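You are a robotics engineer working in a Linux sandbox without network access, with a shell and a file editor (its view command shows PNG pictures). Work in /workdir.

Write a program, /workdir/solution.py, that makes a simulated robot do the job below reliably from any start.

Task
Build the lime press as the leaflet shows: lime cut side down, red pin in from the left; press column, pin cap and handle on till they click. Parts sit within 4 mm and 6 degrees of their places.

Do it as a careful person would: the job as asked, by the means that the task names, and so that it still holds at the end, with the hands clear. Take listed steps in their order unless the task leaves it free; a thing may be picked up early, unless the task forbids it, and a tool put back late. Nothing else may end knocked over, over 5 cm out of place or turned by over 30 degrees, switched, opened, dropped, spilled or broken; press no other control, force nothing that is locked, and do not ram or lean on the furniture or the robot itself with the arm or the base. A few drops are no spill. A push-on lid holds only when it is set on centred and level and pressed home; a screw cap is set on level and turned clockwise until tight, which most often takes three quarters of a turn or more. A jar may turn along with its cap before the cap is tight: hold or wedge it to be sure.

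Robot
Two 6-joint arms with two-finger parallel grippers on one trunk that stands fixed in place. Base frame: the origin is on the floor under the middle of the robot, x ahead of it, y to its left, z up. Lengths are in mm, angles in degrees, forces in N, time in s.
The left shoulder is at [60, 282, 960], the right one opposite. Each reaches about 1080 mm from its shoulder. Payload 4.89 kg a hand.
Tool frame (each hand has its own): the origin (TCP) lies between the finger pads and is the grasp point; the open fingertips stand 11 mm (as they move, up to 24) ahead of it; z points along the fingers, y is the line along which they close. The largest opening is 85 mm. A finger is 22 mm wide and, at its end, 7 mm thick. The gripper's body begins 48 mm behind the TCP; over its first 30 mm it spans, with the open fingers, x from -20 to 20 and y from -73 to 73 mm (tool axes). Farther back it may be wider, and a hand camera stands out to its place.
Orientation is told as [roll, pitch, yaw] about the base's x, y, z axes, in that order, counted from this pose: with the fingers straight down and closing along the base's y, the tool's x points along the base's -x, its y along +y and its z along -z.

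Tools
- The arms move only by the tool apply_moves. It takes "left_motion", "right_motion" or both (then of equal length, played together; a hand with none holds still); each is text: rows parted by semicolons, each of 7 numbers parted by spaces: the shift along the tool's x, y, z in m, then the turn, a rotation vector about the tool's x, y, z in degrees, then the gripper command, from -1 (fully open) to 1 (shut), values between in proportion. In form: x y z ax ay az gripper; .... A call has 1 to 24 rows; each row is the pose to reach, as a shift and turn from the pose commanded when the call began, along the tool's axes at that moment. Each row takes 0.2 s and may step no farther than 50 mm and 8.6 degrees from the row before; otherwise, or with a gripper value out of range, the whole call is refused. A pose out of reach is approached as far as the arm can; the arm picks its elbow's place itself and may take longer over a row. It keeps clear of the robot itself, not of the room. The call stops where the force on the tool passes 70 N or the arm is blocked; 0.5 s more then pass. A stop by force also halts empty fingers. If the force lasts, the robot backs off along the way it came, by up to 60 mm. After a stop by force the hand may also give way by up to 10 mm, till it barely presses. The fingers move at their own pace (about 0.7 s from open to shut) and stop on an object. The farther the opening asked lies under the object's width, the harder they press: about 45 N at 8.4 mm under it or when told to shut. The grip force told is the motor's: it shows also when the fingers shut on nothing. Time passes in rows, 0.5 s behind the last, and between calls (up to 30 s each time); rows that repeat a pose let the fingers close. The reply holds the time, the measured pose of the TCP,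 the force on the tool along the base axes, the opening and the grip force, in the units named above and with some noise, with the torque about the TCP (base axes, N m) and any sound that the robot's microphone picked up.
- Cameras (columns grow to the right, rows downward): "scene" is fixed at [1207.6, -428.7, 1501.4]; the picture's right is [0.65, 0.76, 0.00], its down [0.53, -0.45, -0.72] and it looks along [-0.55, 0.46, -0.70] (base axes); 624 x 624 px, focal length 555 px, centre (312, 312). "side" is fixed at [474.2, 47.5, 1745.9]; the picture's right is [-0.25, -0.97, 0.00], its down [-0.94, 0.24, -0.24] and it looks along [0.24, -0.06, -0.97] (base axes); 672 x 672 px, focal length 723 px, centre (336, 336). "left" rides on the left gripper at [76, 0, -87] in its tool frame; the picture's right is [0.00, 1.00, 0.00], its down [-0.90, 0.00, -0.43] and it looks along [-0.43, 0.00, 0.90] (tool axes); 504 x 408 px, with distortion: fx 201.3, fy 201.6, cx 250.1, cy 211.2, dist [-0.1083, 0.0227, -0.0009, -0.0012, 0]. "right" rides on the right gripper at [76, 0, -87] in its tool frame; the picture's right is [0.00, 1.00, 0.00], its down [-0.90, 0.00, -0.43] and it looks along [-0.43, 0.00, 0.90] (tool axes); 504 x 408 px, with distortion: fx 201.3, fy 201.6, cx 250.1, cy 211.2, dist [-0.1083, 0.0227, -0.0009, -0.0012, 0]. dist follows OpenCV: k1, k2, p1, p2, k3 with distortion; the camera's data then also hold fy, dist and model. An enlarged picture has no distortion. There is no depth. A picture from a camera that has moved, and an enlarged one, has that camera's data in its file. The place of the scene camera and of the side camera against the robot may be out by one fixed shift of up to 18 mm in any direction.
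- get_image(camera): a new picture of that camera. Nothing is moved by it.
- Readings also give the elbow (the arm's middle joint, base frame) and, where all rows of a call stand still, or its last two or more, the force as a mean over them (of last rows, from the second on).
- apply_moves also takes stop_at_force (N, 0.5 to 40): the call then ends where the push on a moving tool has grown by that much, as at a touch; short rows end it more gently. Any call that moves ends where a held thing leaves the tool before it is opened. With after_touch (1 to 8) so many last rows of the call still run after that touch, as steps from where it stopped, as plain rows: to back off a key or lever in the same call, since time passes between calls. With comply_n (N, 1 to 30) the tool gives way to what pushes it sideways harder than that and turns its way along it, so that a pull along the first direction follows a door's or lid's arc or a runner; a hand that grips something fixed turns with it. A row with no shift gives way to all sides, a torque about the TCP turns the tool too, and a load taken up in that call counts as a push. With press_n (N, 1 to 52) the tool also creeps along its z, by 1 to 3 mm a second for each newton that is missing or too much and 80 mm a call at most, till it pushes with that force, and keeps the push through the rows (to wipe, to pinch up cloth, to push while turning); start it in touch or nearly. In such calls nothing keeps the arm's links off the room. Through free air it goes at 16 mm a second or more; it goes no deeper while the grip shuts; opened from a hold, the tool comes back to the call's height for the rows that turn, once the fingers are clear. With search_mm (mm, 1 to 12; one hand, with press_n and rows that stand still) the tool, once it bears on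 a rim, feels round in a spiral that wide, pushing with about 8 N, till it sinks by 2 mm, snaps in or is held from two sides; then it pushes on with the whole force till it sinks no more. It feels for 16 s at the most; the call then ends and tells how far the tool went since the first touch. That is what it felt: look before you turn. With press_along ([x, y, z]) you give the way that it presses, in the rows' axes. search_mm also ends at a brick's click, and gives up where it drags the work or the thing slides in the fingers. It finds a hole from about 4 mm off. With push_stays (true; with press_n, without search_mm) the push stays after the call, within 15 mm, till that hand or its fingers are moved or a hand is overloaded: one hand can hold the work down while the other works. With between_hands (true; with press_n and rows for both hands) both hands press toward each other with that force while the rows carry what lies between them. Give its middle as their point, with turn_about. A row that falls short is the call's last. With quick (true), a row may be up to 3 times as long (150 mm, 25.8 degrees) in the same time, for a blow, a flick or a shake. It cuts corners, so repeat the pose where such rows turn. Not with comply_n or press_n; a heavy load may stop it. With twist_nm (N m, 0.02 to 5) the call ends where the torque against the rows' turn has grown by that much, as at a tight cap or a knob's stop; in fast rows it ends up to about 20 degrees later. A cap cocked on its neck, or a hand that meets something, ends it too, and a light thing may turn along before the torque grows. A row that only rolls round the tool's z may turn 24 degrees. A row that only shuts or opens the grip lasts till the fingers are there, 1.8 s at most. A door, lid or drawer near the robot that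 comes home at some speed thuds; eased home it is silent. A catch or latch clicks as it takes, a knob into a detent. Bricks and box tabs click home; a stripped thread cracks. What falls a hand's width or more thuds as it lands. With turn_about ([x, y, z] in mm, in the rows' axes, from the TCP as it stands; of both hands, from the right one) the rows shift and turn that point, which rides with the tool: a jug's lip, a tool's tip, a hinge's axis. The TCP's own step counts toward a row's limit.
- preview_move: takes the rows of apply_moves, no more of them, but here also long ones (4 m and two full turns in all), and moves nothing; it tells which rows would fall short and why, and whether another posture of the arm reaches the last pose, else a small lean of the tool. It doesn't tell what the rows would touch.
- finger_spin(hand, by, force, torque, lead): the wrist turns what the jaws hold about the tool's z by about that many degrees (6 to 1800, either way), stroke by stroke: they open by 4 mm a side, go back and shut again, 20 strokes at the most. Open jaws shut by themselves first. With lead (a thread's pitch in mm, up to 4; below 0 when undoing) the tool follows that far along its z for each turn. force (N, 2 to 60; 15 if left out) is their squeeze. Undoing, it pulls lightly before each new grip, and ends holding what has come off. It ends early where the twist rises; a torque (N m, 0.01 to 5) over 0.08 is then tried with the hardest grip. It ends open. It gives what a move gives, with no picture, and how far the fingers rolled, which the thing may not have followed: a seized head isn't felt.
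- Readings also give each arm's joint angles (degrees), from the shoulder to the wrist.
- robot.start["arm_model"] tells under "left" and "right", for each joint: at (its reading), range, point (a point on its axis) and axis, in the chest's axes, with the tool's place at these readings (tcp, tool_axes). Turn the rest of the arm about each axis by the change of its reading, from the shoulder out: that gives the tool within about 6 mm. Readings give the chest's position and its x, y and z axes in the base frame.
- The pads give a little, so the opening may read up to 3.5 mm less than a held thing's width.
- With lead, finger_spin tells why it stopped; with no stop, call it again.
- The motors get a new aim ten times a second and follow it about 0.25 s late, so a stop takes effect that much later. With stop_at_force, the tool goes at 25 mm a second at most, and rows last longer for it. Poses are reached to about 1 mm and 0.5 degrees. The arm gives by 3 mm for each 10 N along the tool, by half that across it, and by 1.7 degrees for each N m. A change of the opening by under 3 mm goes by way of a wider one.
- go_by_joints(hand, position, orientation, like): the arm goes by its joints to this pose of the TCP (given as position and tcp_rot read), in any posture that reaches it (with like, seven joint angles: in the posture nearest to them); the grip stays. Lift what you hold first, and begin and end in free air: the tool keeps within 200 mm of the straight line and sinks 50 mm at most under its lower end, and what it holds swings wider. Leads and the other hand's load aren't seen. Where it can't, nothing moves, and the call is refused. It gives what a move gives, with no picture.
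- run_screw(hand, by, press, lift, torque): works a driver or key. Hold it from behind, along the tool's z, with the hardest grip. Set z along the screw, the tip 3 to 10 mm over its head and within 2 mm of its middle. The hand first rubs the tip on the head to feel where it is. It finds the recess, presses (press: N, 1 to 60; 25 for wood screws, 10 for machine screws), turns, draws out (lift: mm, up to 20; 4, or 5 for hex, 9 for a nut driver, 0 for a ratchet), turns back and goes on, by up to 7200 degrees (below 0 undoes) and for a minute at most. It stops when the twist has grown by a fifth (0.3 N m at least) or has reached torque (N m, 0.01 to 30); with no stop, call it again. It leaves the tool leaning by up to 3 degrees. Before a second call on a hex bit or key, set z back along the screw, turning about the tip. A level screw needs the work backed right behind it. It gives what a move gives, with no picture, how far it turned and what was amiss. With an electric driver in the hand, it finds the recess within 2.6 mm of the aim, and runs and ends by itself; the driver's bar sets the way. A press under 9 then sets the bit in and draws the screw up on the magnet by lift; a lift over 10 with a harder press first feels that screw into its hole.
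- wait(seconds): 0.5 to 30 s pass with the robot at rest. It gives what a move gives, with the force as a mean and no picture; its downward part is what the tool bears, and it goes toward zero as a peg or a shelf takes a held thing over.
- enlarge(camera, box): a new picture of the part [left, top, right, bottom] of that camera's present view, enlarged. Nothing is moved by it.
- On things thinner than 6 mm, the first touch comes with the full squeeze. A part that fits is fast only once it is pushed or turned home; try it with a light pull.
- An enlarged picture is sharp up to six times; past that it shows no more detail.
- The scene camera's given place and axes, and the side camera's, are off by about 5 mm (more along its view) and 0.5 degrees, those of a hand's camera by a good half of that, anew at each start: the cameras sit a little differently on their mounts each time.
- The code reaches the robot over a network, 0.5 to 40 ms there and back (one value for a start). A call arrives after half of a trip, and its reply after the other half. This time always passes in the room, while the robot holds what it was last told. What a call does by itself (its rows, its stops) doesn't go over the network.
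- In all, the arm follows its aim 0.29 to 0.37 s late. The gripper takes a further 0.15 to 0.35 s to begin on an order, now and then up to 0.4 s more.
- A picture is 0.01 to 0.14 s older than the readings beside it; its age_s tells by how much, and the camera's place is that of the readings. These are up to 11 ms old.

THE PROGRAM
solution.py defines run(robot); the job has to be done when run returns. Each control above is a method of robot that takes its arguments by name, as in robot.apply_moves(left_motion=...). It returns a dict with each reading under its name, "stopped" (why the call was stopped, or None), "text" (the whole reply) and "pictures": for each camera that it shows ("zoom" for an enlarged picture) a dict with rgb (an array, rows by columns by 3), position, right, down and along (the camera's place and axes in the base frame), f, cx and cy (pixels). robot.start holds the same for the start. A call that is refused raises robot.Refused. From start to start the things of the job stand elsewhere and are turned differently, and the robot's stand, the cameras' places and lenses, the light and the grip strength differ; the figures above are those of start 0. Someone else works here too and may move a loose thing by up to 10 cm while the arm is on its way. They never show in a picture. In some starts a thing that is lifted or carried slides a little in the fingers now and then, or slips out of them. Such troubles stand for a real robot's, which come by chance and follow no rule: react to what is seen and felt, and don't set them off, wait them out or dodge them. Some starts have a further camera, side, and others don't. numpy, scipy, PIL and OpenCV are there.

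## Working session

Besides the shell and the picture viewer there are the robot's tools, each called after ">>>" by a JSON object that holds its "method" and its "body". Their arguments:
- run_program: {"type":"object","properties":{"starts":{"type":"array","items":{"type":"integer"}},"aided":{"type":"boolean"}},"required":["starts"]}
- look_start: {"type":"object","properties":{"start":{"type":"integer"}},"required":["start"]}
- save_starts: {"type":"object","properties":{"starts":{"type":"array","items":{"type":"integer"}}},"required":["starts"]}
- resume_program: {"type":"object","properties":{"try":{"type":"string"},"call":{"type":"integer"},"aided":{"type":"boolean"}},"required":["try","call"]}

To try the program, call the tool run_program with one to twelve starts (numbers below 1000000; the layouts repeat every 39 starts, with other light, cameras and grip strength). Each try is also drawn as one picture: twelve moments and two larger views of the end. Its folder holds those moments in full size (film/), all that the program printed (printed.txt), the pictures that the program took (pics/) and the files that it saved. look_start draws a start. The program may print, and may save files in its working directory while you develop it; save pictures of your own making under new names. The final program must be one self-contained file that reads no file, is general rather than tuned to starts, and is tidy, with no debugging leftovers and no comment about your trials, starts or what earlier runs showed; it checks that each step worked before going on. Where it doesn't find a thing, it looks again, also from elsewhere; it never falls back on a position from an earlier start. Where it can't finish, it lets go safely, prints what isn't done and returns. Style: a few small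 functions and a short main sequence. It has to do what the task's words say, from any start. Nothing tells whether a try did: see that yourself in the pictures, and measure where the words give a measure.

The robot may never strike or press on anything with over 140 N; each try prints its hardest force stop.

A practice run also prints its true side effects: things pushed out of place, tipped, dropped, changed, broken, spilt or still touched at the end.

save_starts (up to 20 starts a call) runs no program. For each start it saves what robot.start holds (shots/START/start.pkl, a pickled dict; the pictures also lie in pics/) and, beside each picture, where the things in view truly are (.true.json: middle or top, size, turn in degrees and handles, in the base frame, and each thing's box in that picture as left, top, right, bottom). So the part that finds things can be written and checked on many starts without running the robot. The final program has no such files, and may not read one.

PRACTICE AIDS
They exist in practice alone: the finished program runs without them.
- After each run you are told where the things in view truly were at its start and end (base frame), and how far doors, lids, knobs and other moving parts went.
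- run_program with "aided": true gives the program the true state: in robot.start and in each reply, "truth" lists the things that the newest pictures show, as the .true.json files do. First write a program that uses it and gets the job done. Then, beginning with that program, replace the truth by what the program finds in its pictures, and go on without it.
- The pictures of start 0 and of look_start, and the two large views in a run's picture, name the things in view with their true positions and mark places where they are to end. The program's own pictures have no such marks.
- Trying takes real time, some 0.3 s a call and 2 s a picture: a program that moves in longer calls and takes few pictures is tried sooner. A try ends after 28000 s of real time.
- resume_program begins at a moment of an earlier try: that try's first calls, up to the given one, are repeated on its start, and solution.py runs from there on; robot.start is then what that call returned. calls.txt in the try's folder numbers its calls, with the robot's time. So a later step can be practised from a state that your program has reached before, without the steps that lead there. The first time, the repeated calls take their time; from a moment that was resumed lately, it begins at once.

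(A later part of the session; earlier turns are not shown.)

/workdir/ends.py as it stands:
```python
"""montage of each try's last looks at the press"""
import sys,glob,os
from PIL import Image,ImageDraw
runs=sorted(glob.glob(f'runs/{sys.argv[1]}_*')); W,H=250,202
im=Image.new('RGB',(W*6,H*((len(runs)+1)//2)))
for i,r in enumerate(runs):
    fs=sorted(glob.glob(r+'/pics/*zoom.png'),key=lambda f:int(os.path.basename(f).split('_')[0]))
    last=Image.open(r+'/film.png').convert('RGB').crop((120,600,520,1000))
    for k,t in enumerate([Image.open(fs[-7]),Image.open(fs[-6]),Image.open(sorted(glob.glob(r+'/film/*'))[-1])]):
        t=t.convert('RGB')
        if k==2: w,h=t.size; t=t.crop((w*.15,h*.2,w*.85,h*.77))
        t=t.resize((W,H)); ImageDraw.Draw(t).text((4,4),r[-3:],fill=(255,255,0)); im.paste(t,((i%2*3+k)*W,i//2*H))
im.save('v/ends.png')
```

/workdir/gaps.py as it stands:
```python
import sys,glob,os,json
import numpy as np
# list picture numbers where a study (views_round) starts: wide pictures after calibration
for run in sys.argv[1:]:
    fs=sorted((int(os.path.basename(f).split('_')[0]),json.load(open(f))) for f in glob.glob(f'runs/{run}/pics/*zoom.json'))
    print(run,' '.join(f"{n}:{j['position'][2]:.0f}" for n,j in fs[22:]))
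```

View /workdir/v/pm.png

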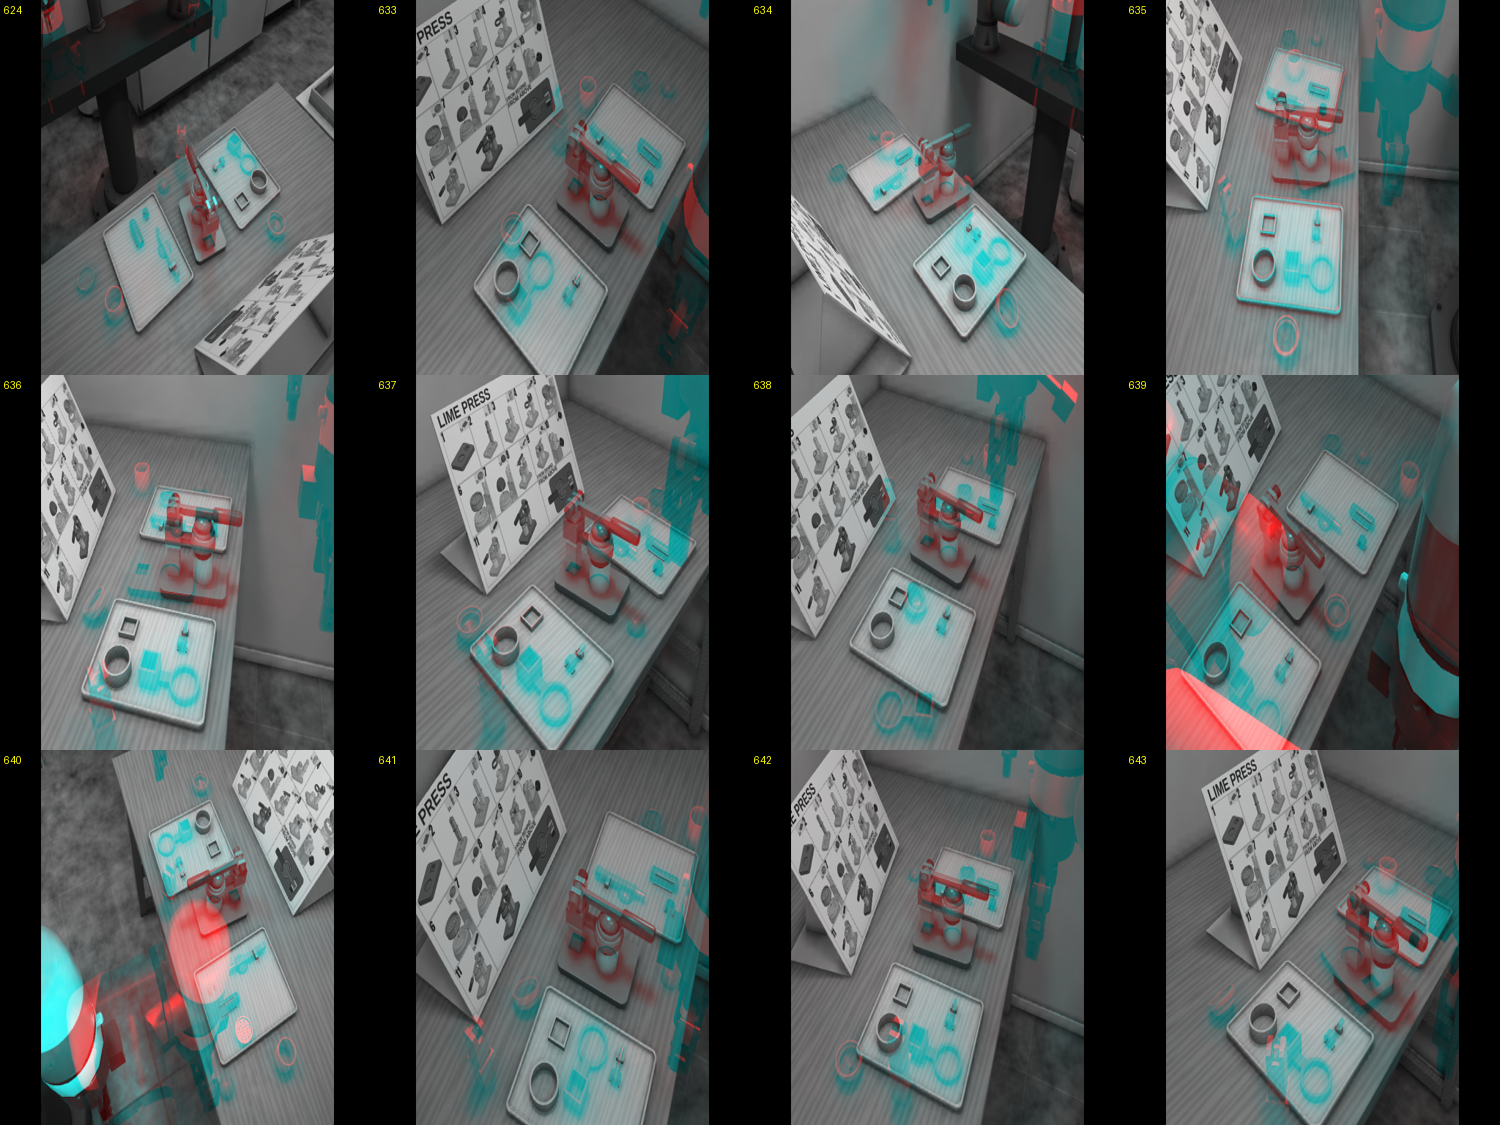

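>>> {"method": "run_program", "body": {"starts": [644,645,646,647,648,649,650,651,652,654,655,656]}}

```text
start 644: the program ran to its end; ended at 550 s after 319 calls; force stops 0; side effects: none; picture: runs/054_start644/film.png
truly, at the start (base frame, mm): press base middle [769.0, -71.0, 749.0], turned -86.0 degrees; juice beaker middle [818.0, -411.0, 766.0], turned 95.0 degrees; ring bracket middle [664.0, 150.0, 762.0], turned -90.0 degrees; press funnel middle [780.0, 152.0, 762.0], turned -90.0 degrees; press strainer middle [633.0, -75.0, 748.0], turned 17.0 degrees; key lime half middle [678.0, -478.0, 751.0], turned -122.0 degrees; press lever middle [751.0, -225.0, 759.0], turned -90.0 degrees; pivot pin middle [652.0, 61.0, 756.0], turned 90.0 degrees; press column middle [778.0, 286.0, 812.0], turned 176.0 degrees; pin cap middle [624.0, -235.0, 756.0], turned 92.0 degrees; lever handle middle [652.0, -285.0, 757.0], turned -90.0 degrees; right press parts tray middle [712.0, -280.0, 748.0], turned -90.0 degrees; left press parts tray middle [712.0, 110.0, 754.0], turned -90.0 degrees
truly, at the end (base frame, mm): press base middle [769.0, -71.0, 749.0], turned -86.0 degrees; juice beaker middle [749.0, -72.0, 778.0], turned 114.0 degrees; ring bracket middle [780.0, -70.0, 838.0], turned -86.0 degrees; press funnel middle [749.0, -73.0, 826.0], turned -101.0 degrees; press strainer middle [749.0, -73.0, 843.0], turned 21.0 degrees; key lime half middle [749.0, -72.0, 857.0], turned -118.0 degrees; press lever middle [767.0, -71.0, 873.0], turned -86.0 degrees; pivot pin middle [824.0, -65.0, 879.0], turned -135.0 degrees; press column middle [824.0, -67.0, 818.0], turned 94.0 degrees; pin cap middle [826.0, -90.0, 879.0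], turned -117.0 degrees; lever handle middle [689.0, -77.0, 875.0], turned -86.0 degrees
The press is built.

start 645: the program ran to its end; ended at 567 s after 320 calls; force stops 0; side effects: none; picture: runs/054_start645/film.png
truly, at the start (base frame, mm): press base middle [753.0, 25.0, 749.0], turned -92.0 degrees; juice beaker middle [877.0, -171.0, 766.0], turned 54.0 degrees; ring bracket middle [664.0, 250.0, 762.0], turned -90.0 degrees; press funnel middle [673.0, 378.0, 756.0], turned 109.0 degrees; press strainer middle [829.0, -307.0, 748.0], turned -89.0 degrees; key lime half middle [607.0, -16.0, 751.0], turned -86.0 degrees; press lever middle [751.0, -125.0, 759.0], turned -90.0 degrees; pivot pin middle [652.0, 161.0, 756.0], turned 90.0 degrees; press column middle [594.0, 81.0, 812.0], turned 41.0 degrees; pin cap middle [624.0, -135.0, 756.0], turned 94.0 degrees; lever handle middle [652.0, -185.0, 757.0], turned -90.0 degrees; left press parts tray middle [712.0, 210.0, 754.0], turned -90.0 degrees; right press parts tray middle [712.0, -180.0, 748.0], turned -90.0 degrees
truly, at the end (base frame, mm): press base middle [753.0, 25.0, 749.0], turned -92.0 degrees; juice beaker middle [734.0, 27.0, 778.0], turned 52.0 degrees; ring bracket middle [765.0, 25.0, 838.0], turned -92.0 degrees; press funnel middle [733.0, 27.0, 826.0], turned 76.0 degrees; press strainer middle [733.0, 27.0, 843.0], turned -17.0 degrees; key lime half middle [734.0, 27.0, 857.0], turned -72.0 degrees; press lever middle [751.0, 26.0, 873.0], turned -92.0 degrees; pivot pin middle [808.0, 25.0, 878.0], turned -88.0 degrees; press column middle [808.0, 23.0, 818.0], turned 88.0 degrees; pin cap middle [807.0, 0.0, 878.0], turned -3.0 degrees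; lever handle middle [673.0, 29.0, 875.0], turned -92.0 degrees
The press is built.

start 646: the program ran to its end; ended at 1024 s after 529 calls; force stops 0; side effects: none; picture: runs/054_start646/film.png
truly, at the start (base frame, mm): press base middle [682.0, -37.0, 749.0], turned 81.0 degrees; juice beaker middle [830.0, -279.0, 766.0], turned -83.0 degrees; ring bracket middle [614.0, 200.0, 762.0], turned -90.0 degrees; press funnel middle [580.0, 295.0, 756.0], turned -98.0 degrees; press strainer middle [837.0, -176.0, 748.0], turned 60.0 degrees; key lime half middle [661.0, -409.0, 751.0], turned 133.0 degrees; press lever middle [701.0, -175.0, 759.0], turned -90.0 degrees; pivot pin middle [602.0, 111.0, 756.0], turned 90.0 degrees; press column middle [551.0, 0.0, 812.0], turned 168.0 degrees; pin cap middle [574.0, -185.0, 756.0], turned 92.0 degrees; lever handle middle [602.0, -235.0, 757.0], turned -90.0 degrees; left press parts tray middle [662.0, 160.0, 754.0], turned -90.0 degrees; right press parts tray middle [662.0, -230.0, 748.0], turned -90.0 degrees
truly, at the end (base frame, mm): press base middle [680.0, -32.0, 749.0], turned -91.0 degrees; juice beaker middle [661.0, -32.0, 778.0], turned -86.0 degrees; ring bracket middle [692.0, -32.0, 838.0], turned -91.0 degrees; press funnel middle [660.0, -32.0, 826.0], turned -126.0 degrees; press strainer middle [660.0, -32.0, 843.0], turned 73.0 degrees; key lime half middle [661.0, -31.0, 857.0], turned 162.0 degrees; press lever middle [678.0, -32.0, 873.0], turned -91.0 degrees; pivot pin middle [735.0, -31.0, 878.0], turned -169.0 degrees; press column middle [735.0, -33.0, 818.0], turned 89.0 degrees; pin cap middle [735.0, -56.0, 878.0], turned -179.0 degrees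; lever handle middle [600.0, -31.0, 875.0], turned -91.0 degrees
Trouble: the beaker has slipped from the right hand.
Trouble: the pin has slipped from the left hand.
The press is built.

start 647: the program ran to its end; ended at 612 s after 342 calls; force stops 0; side effects: none; picture: runs/054_start647/film.png
truly, at the start (base frame, mm): press base middle [772.0, -4.0, 749.0], turned -90.0 degrees; juice beaker middle [738.0, -200.0, 771.0], turned -122.0 degrees; ring bracket middle [664.0, 250.0, 762.0], turned -90.0 degrees; press funnel middle [834.0, 340.0, 757.0], turned 140.0 degrees; press strainer middle [718.0, -363.0, 748.0], turned 95.0 degrees; key lime half middle [819.0, -329.0, 751.0], turned -42.0 degrees; press lever middle [751.0, -125.0, 759.0], turned -90.0 degrees; pivot pin middle [652.0, 161.0, 756.0], turned 90.0 degrees; press column middle [701.0, 167.0, 817.0], turned -75.0 degrees; pin cap middle [624.0, -135.0, 756.0], turned 94.0 degrees; lever handle middle [652.0, -185.0, 757.0], turned -90.0 degrees; left press parts tray middle [712.0, 210.0, 754.0], turned -90.0 degrees; right press parts tray middle [712.0, -180.0, 748.0], turned -90.0 degrees
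truly, at the end (base frame, mm): press base middle [772.0, -4.0, 749.0], turned -90.0 degrees; juice beaker middle [751.0, -4.0, 778.0], turned -121.0 degrees; ring bracket middle [783.0, -5.0, 838.0], turned -90.0 degrees; press funnel middle [752.0, -5.0, 826.0], turned 32.0 degrees; press strainer middle [751.0, -4.0, 843.0], turned 51.0 degrees; key lime half middle [752.0, -4.0, 857.0], turned -29.0 degrees; press lever middle [770.0, -4.0, 873.0], turned -90.0 degrees; pivot pin middle [827.0, -3.0, 878.0], turned -176.0 degrees; press column middle [827.0, -5.0, 818.0], turned -90.0 degrees; pin cap middle [827.0, -28.0, 878.0], turned -176.0 degrees; lever handle middle [692.0, -4.0, 875.0], turned -90.0 degrees
Trouble: the funnel did not go home.
The press is built.

start 648: the program ran to its end; ended at 637 s after 355 calls; force stops 0; side effects: none; picture: runs/054_start648/film.png
truly, at the start (base frame, mm): press base middle [733.0, -36.0, 749.0], turned -86.0 degrees; juice beaker middle [765.0, -382.0, 766.0], turned -133.0 degrees; ring bracket middle [664.0, 200.0, 762.0], turned -90.0 degrees; press funnel middle [865.0, 151.0, 757.0], turned -68.0 degrees; press strainer middle [722.0, -275.0, 753.0], turned -90.0 degrees; key lime half middle [570.0, -355.0, 751.0], turned -86.0 degrees; press lever middle [751.0, -175.0, 759.0], turned -90.0 degrees; pivot pin middle [652.0, 111.0, 756.0], turned 90.0 degrees; press column middle [717.0, 283.0, 812.0], turned -45.0 degrees; pin cap middle [624.0, -185.0, 756.0], turned 93.0 degrees; lever handle middle [652.0, -235.0, 757.0], turned -90.0 degrees; left press parts tray middle [712.0, 160.0, 754.0], turned -90.0 degrees; right press parts tray middle [712.0, -230.0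, 748.0], turned -90.0 degrees
truly, at the end (base frame, mm): press base middle [733.0, -36.0, 749.0], turned -86.0 degrees; juice beaker middle [713.0, -37.0, 778.0], turned -98.0 degrees; ring bracket middle [744.0, -35.0, 838.0], turned -85.0 degrees; press funnel middle [713.0, -38.0, 826.0], turned -107.0 degrees; press strainer middle [713.0, -38.0, 843.0], turned -70.0 degrees; key lime half middle [713.0, -38.0, 857.0], turned -81.0 degrees; press lever middle [731.0, -36.0, 873.0], turned -85.0 degrees; pivot pin middle [788.0, -30.0, 879.0], turned -166.0 degrees; press column middle [788.0, -32.0, 818.0], turned -85.0 degrees; pin cap middle [790.0, -55.0, 879.0], turned -133.0 degrees; lever handle middle [653.0, -43.0, 875.0], turned -85.0 degrees
The press is built.

start 649: the program ran to its end; ended at 556 s after 325 calls; force stops 0; side effects: none; picture: runs/054_start649/film.png
truly, at the start (base frame, mm): press base middle [736.0, 25.0, 749.0], turned -86.0 degrees; juice beaker middle [573.0, -42.0, 766.0], turned 120.0 degrees; ring bracket middle [664.0, 250.0, 762.0], turned -90.0 degrees; press funnel middle [779.0, 351.0, 756.0], turned 0.0 degrees; press strainer middle [901.0, -207.0, 748.0], turned -178.0 degrees; key lime half middle [562.0, 34.0, 751.0], turned 89.0 degrees; press lever middle [751.0, -125.0, 759.0], turned -90.0 degrees; pivot pin middle [652.0, 161.0, 756.0], turned 90.0 degrees; press column middle [819.0, 179.0, 817.0], turned 5.0 degrees; pin cap middle [624.0, -135.0, 756.0], turned 92.0 degrees; lever handle middle [652.0, -185.0, 757.0], turned -90.0 degrees; left press parts tray middle [712.0, 210.0, 754.0], turned -90.0 degrees; right press parts tray middle [712.0, -180.0, 748.0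], turned -90.0 degrees
truly, at the end (base frame, mm): press base middle [736.0, 25.0, 749.0], turned -86.0 degrees; juice beaker middle [717.0, 24.0, 778.0], turned 94.0 degrees; ring bracket middle [748.0, 26.0, 838.0], turned -86.0 degrees; press funnel middle [717.0, 24.0, 826.0], turned -26.0 degrees; press strainer middle [717.0, 23.0, 843.0], turned -160.0 degrees; key lime half middle [717.0, 24.0, 857.0], turned 77.0 degrees; press lever middle [735.0, 25.0, 873.0], turned -86.0 degrees; pivot pin middle [791.0, 31.0, 879.0], turned -153.0 degrees; press column middle [791.0, 29.0, 818.0], turned -86.0 degrees; pin cap middle [793.0, 6.0, 879.0], turned -164.0 degrees; lever handle middle [657.0, 20.0, 875.0], turned -86.0 degrees
The press is built.

start 650: the program ran to its end; ended at 942 s after 499 calls; force stops 0; side effects: none; picture: runs/054_start650/film.png
truly, at the start (base frame, mm): press base middle [779.0, 15.0, 749.0], turned -95.0 degrees; juice beaker middle [780.0, -191.0, 771.0], turned -99.0 degrees; ring bracket middle [714.0, 250.0, 762.0], turned -90.0 degrees; press funnel middle [800.0, 354.0, 756.0], turned 146.0 degrees; press strainer middle [604.0, -32.0, 748.0], turned -109.0 degrees; key lime half middle [733.0, -356.0, 751.0], turned -15.0 degrees; press lever middle [801.0, -125.0, 759.0], turned -90.0 degrees; pivot pin middle [702.0, 161.0, 756.0], turned 90.0 degrees; press column middle [917.0, 323.0, 812.0], turned -176.0 degrees; pin cap middle [674.0, -135.0, 756.0], turned 93.0 degrees; lever handle middle [702.0, -185.0, 757.0], turned -90.0 degrees; left press parts tray middle [762.0, 210.0, 754.0], turned -90.0 degrees; right press parts tray middle [763.0, -181.0, 748.0], turned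 -90.0 degrees
truly, at the end (base frame, mm): press base middle [779.0, 15.0, 749.0], turned -95.0 degrees; juice beaker middle [760.0, 17.0, 778.0], turned -77.0 degrees; ring bracket middle [791.0, 14.0, 838.0], turned -95.0 degrees; press funnel middle [760.0, 18.0, 826.0], turned 139.0 degrees; press strainer middle [759.0, 18.0, 843.0], turned -111.0 degrees; key lime half middle [760.0, 18.0, 857.0], turned 22.0 degrees; press lever middle [777.0, 16.0, 873.0], turned -96.0 degrees; pivot pin middle [834.0, 12.0, 878.0], turned -136.0 degrees; press column middle [834.0, 10.0, 818.0], turned -95.0 degrees; pin cap middle [832.0, -13.0, 878.0], turned -14.0 degrees; lever handle middle [700.0, 24.0, 875.0], turned -96.0 degrees
Trouble: the beaker has slipped from the right hand.
Trouble: the funnel has slipped from the left hand.
Trouble: the fingers missed the strainer.
The press is built.

start 651: the program ran to its end; ended at 581 s after 347 calls; force stops 0; side effects: none; picture: runs/054_start651/film.png
truly, at the start (base frame, mm): press base middle [963.0, -28.0, 749.0], turned -77.0 degrees; juice beaker middle [896.0, -379.0, 766.0], turned -1.0 degrees; ring bracket middle [814.0, 200.0, 762.0], turned -90.0 degrees; press funnel middle [801.0, 13.0, 756.0], turned 131.0 degrees; press strainer middle [741.0, -94.0, 748.0], turned 163.0 degrees; key lime half middle [932.0, -267.0, 756.0], turned 169.0 degrees; press lever middle [901.0, -175.0, 759.0], turned -90.0 degrees; pivot pin middle [802.0, 111.0, 756.0], turned 90.0 degrees; press column middle [884.0, 92.0, 817.0], turned 121.0 degrees; pin cap middle [774.0, -185.0, 756.0], turned 95.0 degrees; lever handle middle [802.0, -235.0, 757.0], turned -90.0 degrees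; right press parts tray middle [862.0, -230.0, 748.0], turned -90.0 degrees; left press parts tray middle [862.0, 160.0, 754.0], turned -90.0 degrees
truly, at the end (base frame, mm): press base middle [928.0, -33.0, 749.0], turned -76.0 degrees; juice beaker middle [909.0, -37.0, 778.0], turned 13.0 degrees; ring bracket middle [939.0, -30.0, 838.0], turned -76.0 degrees; press funnel middle [909.0, -38.0, 826.0], turned 145.0 degrees; press strainer middle [909.0, -38.0, 843.0], turned -153.0 degrees; key lime half middle [910.0, -38.0, 857.0], turned -175.0 degrees; press lever middle [927.0, -33.0, 873.0], turned -76.0 degrees; pivot pin middle [982.0, -18.0, 878.0], turned 13.0 degrees; press column middle [982.0, -20.0, 818.0], turned 104.0 degrees; pin cap middle [988.0, -43.0, 879.0], turned 13.0 degrees; lever handle middle [851.0, -52.0, 875.0], turned -76.0 degrees
The press is built.

start 652: the program ran to its end; ended at 554 s after 321 calls; force stops 0; side effects: none; picture: runs/054_start652/film.png
truly, at the start (base frame, mm): press base middle [696.0, 19.0, 749.0], turned -87.0 degrees; juice beaker middle [807.0, -234.0, 771.0], turned -17.0 degrees; ring bracket middle [664.0, 250.0, 762.0], turned -90.0 degrees; press funnel middle [871.0, 43.0, 756.0], turned -73.0 degrees; press strainer middle [733.0, -328.0, 748.0], turned 35.0 degrees; key lime half middle [594.0, -318.0, 751.0], turned 165.0 degrees; press lever middle [751.0, -125.0, 759.0], turned -90.0 degrees; pivot pin middle [652.0, 161.0, 756.0], turned 90.0 degrees; press column middle [819.0, 144.0, 817.0], turned 92.0 degrees; pin cap middle [624.0, -135.0, 756.0], turned 98.0 degrees; lever handle middle [652.0, -185.0, 757.0], turned -90.0 degrees; left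 press parts tray middle [712.0, 210.0, 754.0], turned -90.0 degrees; right press parts tray middle [712.0, -180.0, 748.0], turned -90.0 degrees
truly, at the end (base frame, mm): press base middle [697.0, 19.0, 749.0], turned -87.0 degrees; juice beaker middle [677.0, 18.0, 778.0], turned -14.0 degrees; ring bracket middle [708.0, 20.0, 838.0], turned -87.0 degrees; press funnel middle [677.0, 18.0, 826.0], turned -71.0 degrees; press strainer middle [678.0, 18.0, 843.0], turned 67.0 degrees; key lime half middle [677.0, 18.0, 857.0], turned -179.0 degrees; press lever middle [695.0, 19.0, 873.0], turned -88.0 degrees; pivot pin middle [752.0, 24.0, 879.0], turned -112.0 degrees; press column middle [751.0, 22.0, 818.0], turned 93.0 degrees; pin cap middle [753.0, -1.0, 879.0], turned -133.0 degrees; lever handle middle [617.0, 16.0, 875.0], turned -87.0 degrees
The press is built.

start 654: the program ran to its end; ended at 1204 s after 602 calls; force stops 0; side effects: none; picture: runs/054_start654/film.png
truly, at the start (base frame, mm): press base middle [559.0, -82.0, 749.0], turned 102.0 degrees; juice beaker middle [605.0, -464.0, 766.0], turned 20.0 degrees; ring bracket middle [608.0, 280.0, 757.0], turned 119.0 degrees; press funnel middle [769.0, 9.0, 757.0], turned -55.0 degrees; press strainer middle [785.0, -287.0, 748.0], turned 116.0 degrees; key lime half middle [643.0, -318.0, 756.0], turned -177.0 degrees; press lever middle [651.0, -225.0, 759.0], turned -90.0 degrees; pivot pin middle [552.0, 61.0, 756.0], turned 90.0 degrees; press column middle [615.0, 83.0, 817.0], turned 129.0 degrees; pin cap middle [524.0, -235.0, 756.0], turned 93.0 degrees; lever handle middle [552.0, -285.0, 757.0], turned -90.0 degrees; left press parts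 tray middle [612.0, 110.0, 754.0], turned -90.0 degrees; right press parts tray middle [612.0, -280.0, 748.0], turned -90.0 degrees
truly, at the end (base frame, mm): press base middle [560.0, -80.0, 749.0], turned -91.0 degrees; juice beaker middle [540.0, -80.0, 778.0], turned 35.0 degrees; ring bracket middle [571.0, -81.0, 838.0], turned -90.0 degrees; press funnel middle [540.0, -81.0, 826.0], turned -77.0 degrees; press strainer middle [540.0, -80.0, 843.0], turned 130.0 degrees; key lime half middle [540.0, -80.0, 857.0], turned -163.0 degrees; press lever middle [558.0, -80.0, 873.0], turned -90.0 degrees; pivot pin middle [615.0, -79.0, 879.0], turned -145.0 degrees; press column middle [615.0, -81.0, 818.0], turned 90.0 degrees; pin cap middle [615.0, -104.0, 879.0], turned -127.0 degrees; lever handle middle [480.0, -80.0, 875.0], turned -90.0 degrees; right press parts tray middle [612.0, -282.0, 748.0], turned -90.0 degrees
Trouble: the bracket has slipped from the left hand.
Trouble: the funnel did not go home.
Trouble: the lever has slipped from the right hand.
The press is built.

start 655: the program ran to its end; ended at 738 s after 404 calls; force stops 0; side effects: none; picture: runs/054_start655/film.png
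truly, at the start (base frame, mm): press base middle [805.0, -80.0, 749.0], turned 89.0 degrees; juice beaker middle [998.0, -365.0, 766.0], turned 0.0 degrees; ring bracket middle [764.0, 150.0, 762.0], turned -90.0 degrees; press funnel middle [974.0, 142.0, 757.0], turned 90.0 degrees; press strainer middle [866.0, -454.0, 748.0], turned 124.0 degrees; key lime half middle [776.0, -449.0, 751.0], turned -30.0 degrees; press lever middle [851.0, -225.0, 759.0], turned -90.0 degrees; pivot pin middle [752.0, 61.0, 756.0], turned 90.0 degrees; press column middle [809.0, 257.0, 812.0], turned 88.0 degrees; pin cap middle [724.0, -235.0, 756.0], turned 92.0 degrees; lever handle middle [752.0, -285.0, 757.0], turned -90.0 degrees; left press parts tray middle [812.0, 110.0, 754.0], turned -90.0 degrees; right press parts tray middle [812.0, -280.0, 748.0], turned -90.0 degrees
truly, at the end (base frame, mm): press base middle [792.0, -80.0, 749.0], turned -91.0 degrees; juice beaker middle [772.0, -80.0, 778.0], turned 14.0 degrees; ring bracket middle [804.0, -80.0, 838.0], turned -91.0 degrees; press funnel middle [773.0, -79.0, 826.0], turned 54.0 degrees; press strainer middle [772.0, -80.0, 843.0], turned 152.0 degrees; key lime half middle [773.0, -80.0, 857.0], turned -6.0 degrees; press lever middle [791.0, -81.0, 873.0], turned -91.0 degrees; pivot pin middle [848.0, -80.0, 879.0], turned -7.0 degrees; press column middle [847.0, -81.0, 818.0], turned 89.0 degrees; pin cap middle [847.0, -105.0, 879.0], turned -174.0 degrees; lever handle middle [713.0, -79.0, 875.0], turned -91.0 degrees
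The press is built.

start 656: the program ran to its end; ended at 927 s after 487 calls; force stops 0; side effects: none; picture: runs/054_start656/film.png
truly, at the start (base frame, mm): press base middle [706.0, 10.0, 749.0], turned 93.0 degrees; juice beaker middle [490.0, -341.0, 766.0], turned -9.0 degrees; ring bracket middle [564.0, 250.0, 762.0], turned -90.0 degrees; press funnel middle [760.0, 268.0, 757.0], turned 68.0 degrees; press strainer middle [802.0, -286.0, 748.0], turned 63.0 degrees; key lime half middle [684.0, -349.0, 751.0], turned -62.0 degrees; press lever middle [651.0, -125.0, 759.0], turned -90.0 degrees; pivot pin middle [552.0, 161.0, 756.0], turned 90.0 degrees; press column middle [772.0, 131.0, 812.0], turned 63.0 degrees; pin cap middle [524.0, -135.0, 756.0], turned 92.0 degrees; lever handle middle [552.0, -185.0, 757.0], turned -90.0 degrees; left press parts tray middle [612.0, 210.0, 754.0], turned -90.0 degrees; right press parts tray middle [612.0, -180.0, 748.0], turned -90.0 degrees; lime press leaflet middle [936.0, 54.0, 873.0], turned -89.0 degrees
truly, at the end (base frame, mm): press base middle [694.0, 19.0, 749.0], turned -91.0 degrees; juice beaker middle [675.0, 19.0, 778.0], turned 20.0 degrees; ring bracket middle [706.0, 19.0, 838.0], turned -91.0 degrees; press funnel middle [675.0, 20.0, 826.0], turned 8.0 degrees; press strainer middle [675.0, 20.0, 843.0], turned 91.0 degrees; key lime half middle [675.0, 19.0, 857.0], turned -49.0 degrees; press lever middle [693.0, 19.0, 873.0], turned -91.0 degrees; pivot pin middle [750.0, 20.0, 879.0], turned -171.0 degrees; press column middle [749.0, 18.0, 818.0], turned 89.0 degrees; pin cap middle [749.0, -5.0, 879.0], turned -178.0 degrees; lever handle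 middle [615.0, 21.0, 875.0], turned -92.0 degrees; left press parts tray middle [612.0, 210.0, 754.0], turned -90.0 degrees; right press parts tray middle [609.0, -183.0, 748.0], turned -92.0 degrees
Trouble: the funnel is no longer where it was.
The press is built.
```

```bash
cd /workdir && python3 ends.py 054 && cmp solution.py runs/054_start656/solution.py && echo same; cat runs/05[34]_*/printed.txt | sort | uniq -c; grep -l slipped runs/05[34]_*/printed.txt | wc -l; python3 gaps.py 054_start647
```

```text
same
     24 The press is built.
      3 Trouble: the beaker has slipped from the right hand.
      3 Trouble: the bracket has slipped from the left hand.
      1 Trouble: the fingers missed the pin.
      1 Trouble: the fingers missed the strainer.
      2 Trouble: the funnel did not go home.
      1 Trouble: the funnel has slipped from the left hand.
      1 Trouble: the funnel is no longer where it was.
      2 Trouble: the lever has slipped from the right hand.
      1 Trouble: the lever is no longer where it was.
      1 Trouble: the lime has slipped from the right hand.
      2 Trouble: the pin has slipped from the left hand.
7
054_start647 54:966 57:967 59:1001 62:999 64:1002 68:930 72:978 85:902 87:900 90:908 92:908 94:893 98:849 101:889 110:896 112:896 116:1026 118:1024 120:902 122:900 125:901 128:857 132:1017 142:999 144:998 147:948 149:947 151:919 153:935 156:925 159:882 162:937 177:957 179:989 181:939 190:945 192:946 196:993 198:993 200:917 202:917 204:915 208:869 211:982 219:1003 221:1001 223:982 225:983 227:895 229:895 231:899 235:852 238:974 248:996 250:998 252:1030 254:1030 256:971 258:915 260:913 264:869 267:1020 282:1022 284:1021 287:977 290:980 292:860 294:859 296:860 299:815 302:937 311:978 313:978 316:967 318:965 321:859 323:858 325:862 328:816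 331:939 355:1001 357:1002 359:904 361:905 363:907 366:863 369:977
```

View /workdir/v/ends.png

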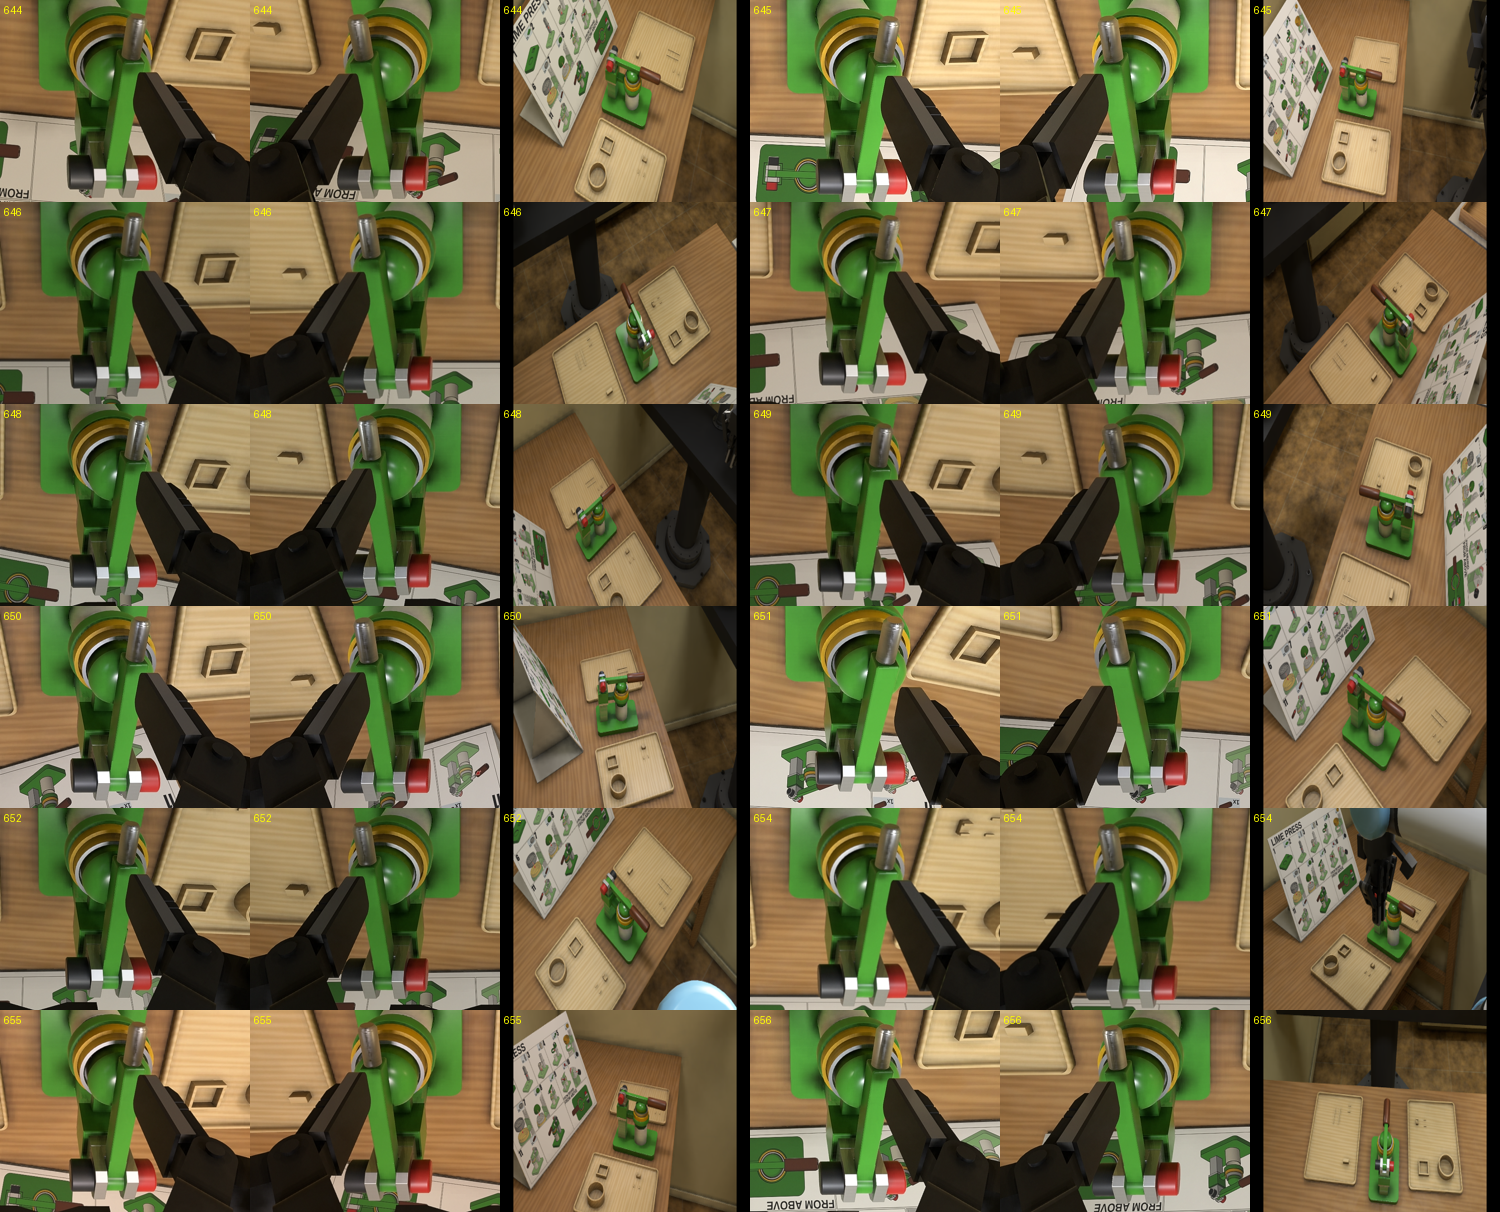

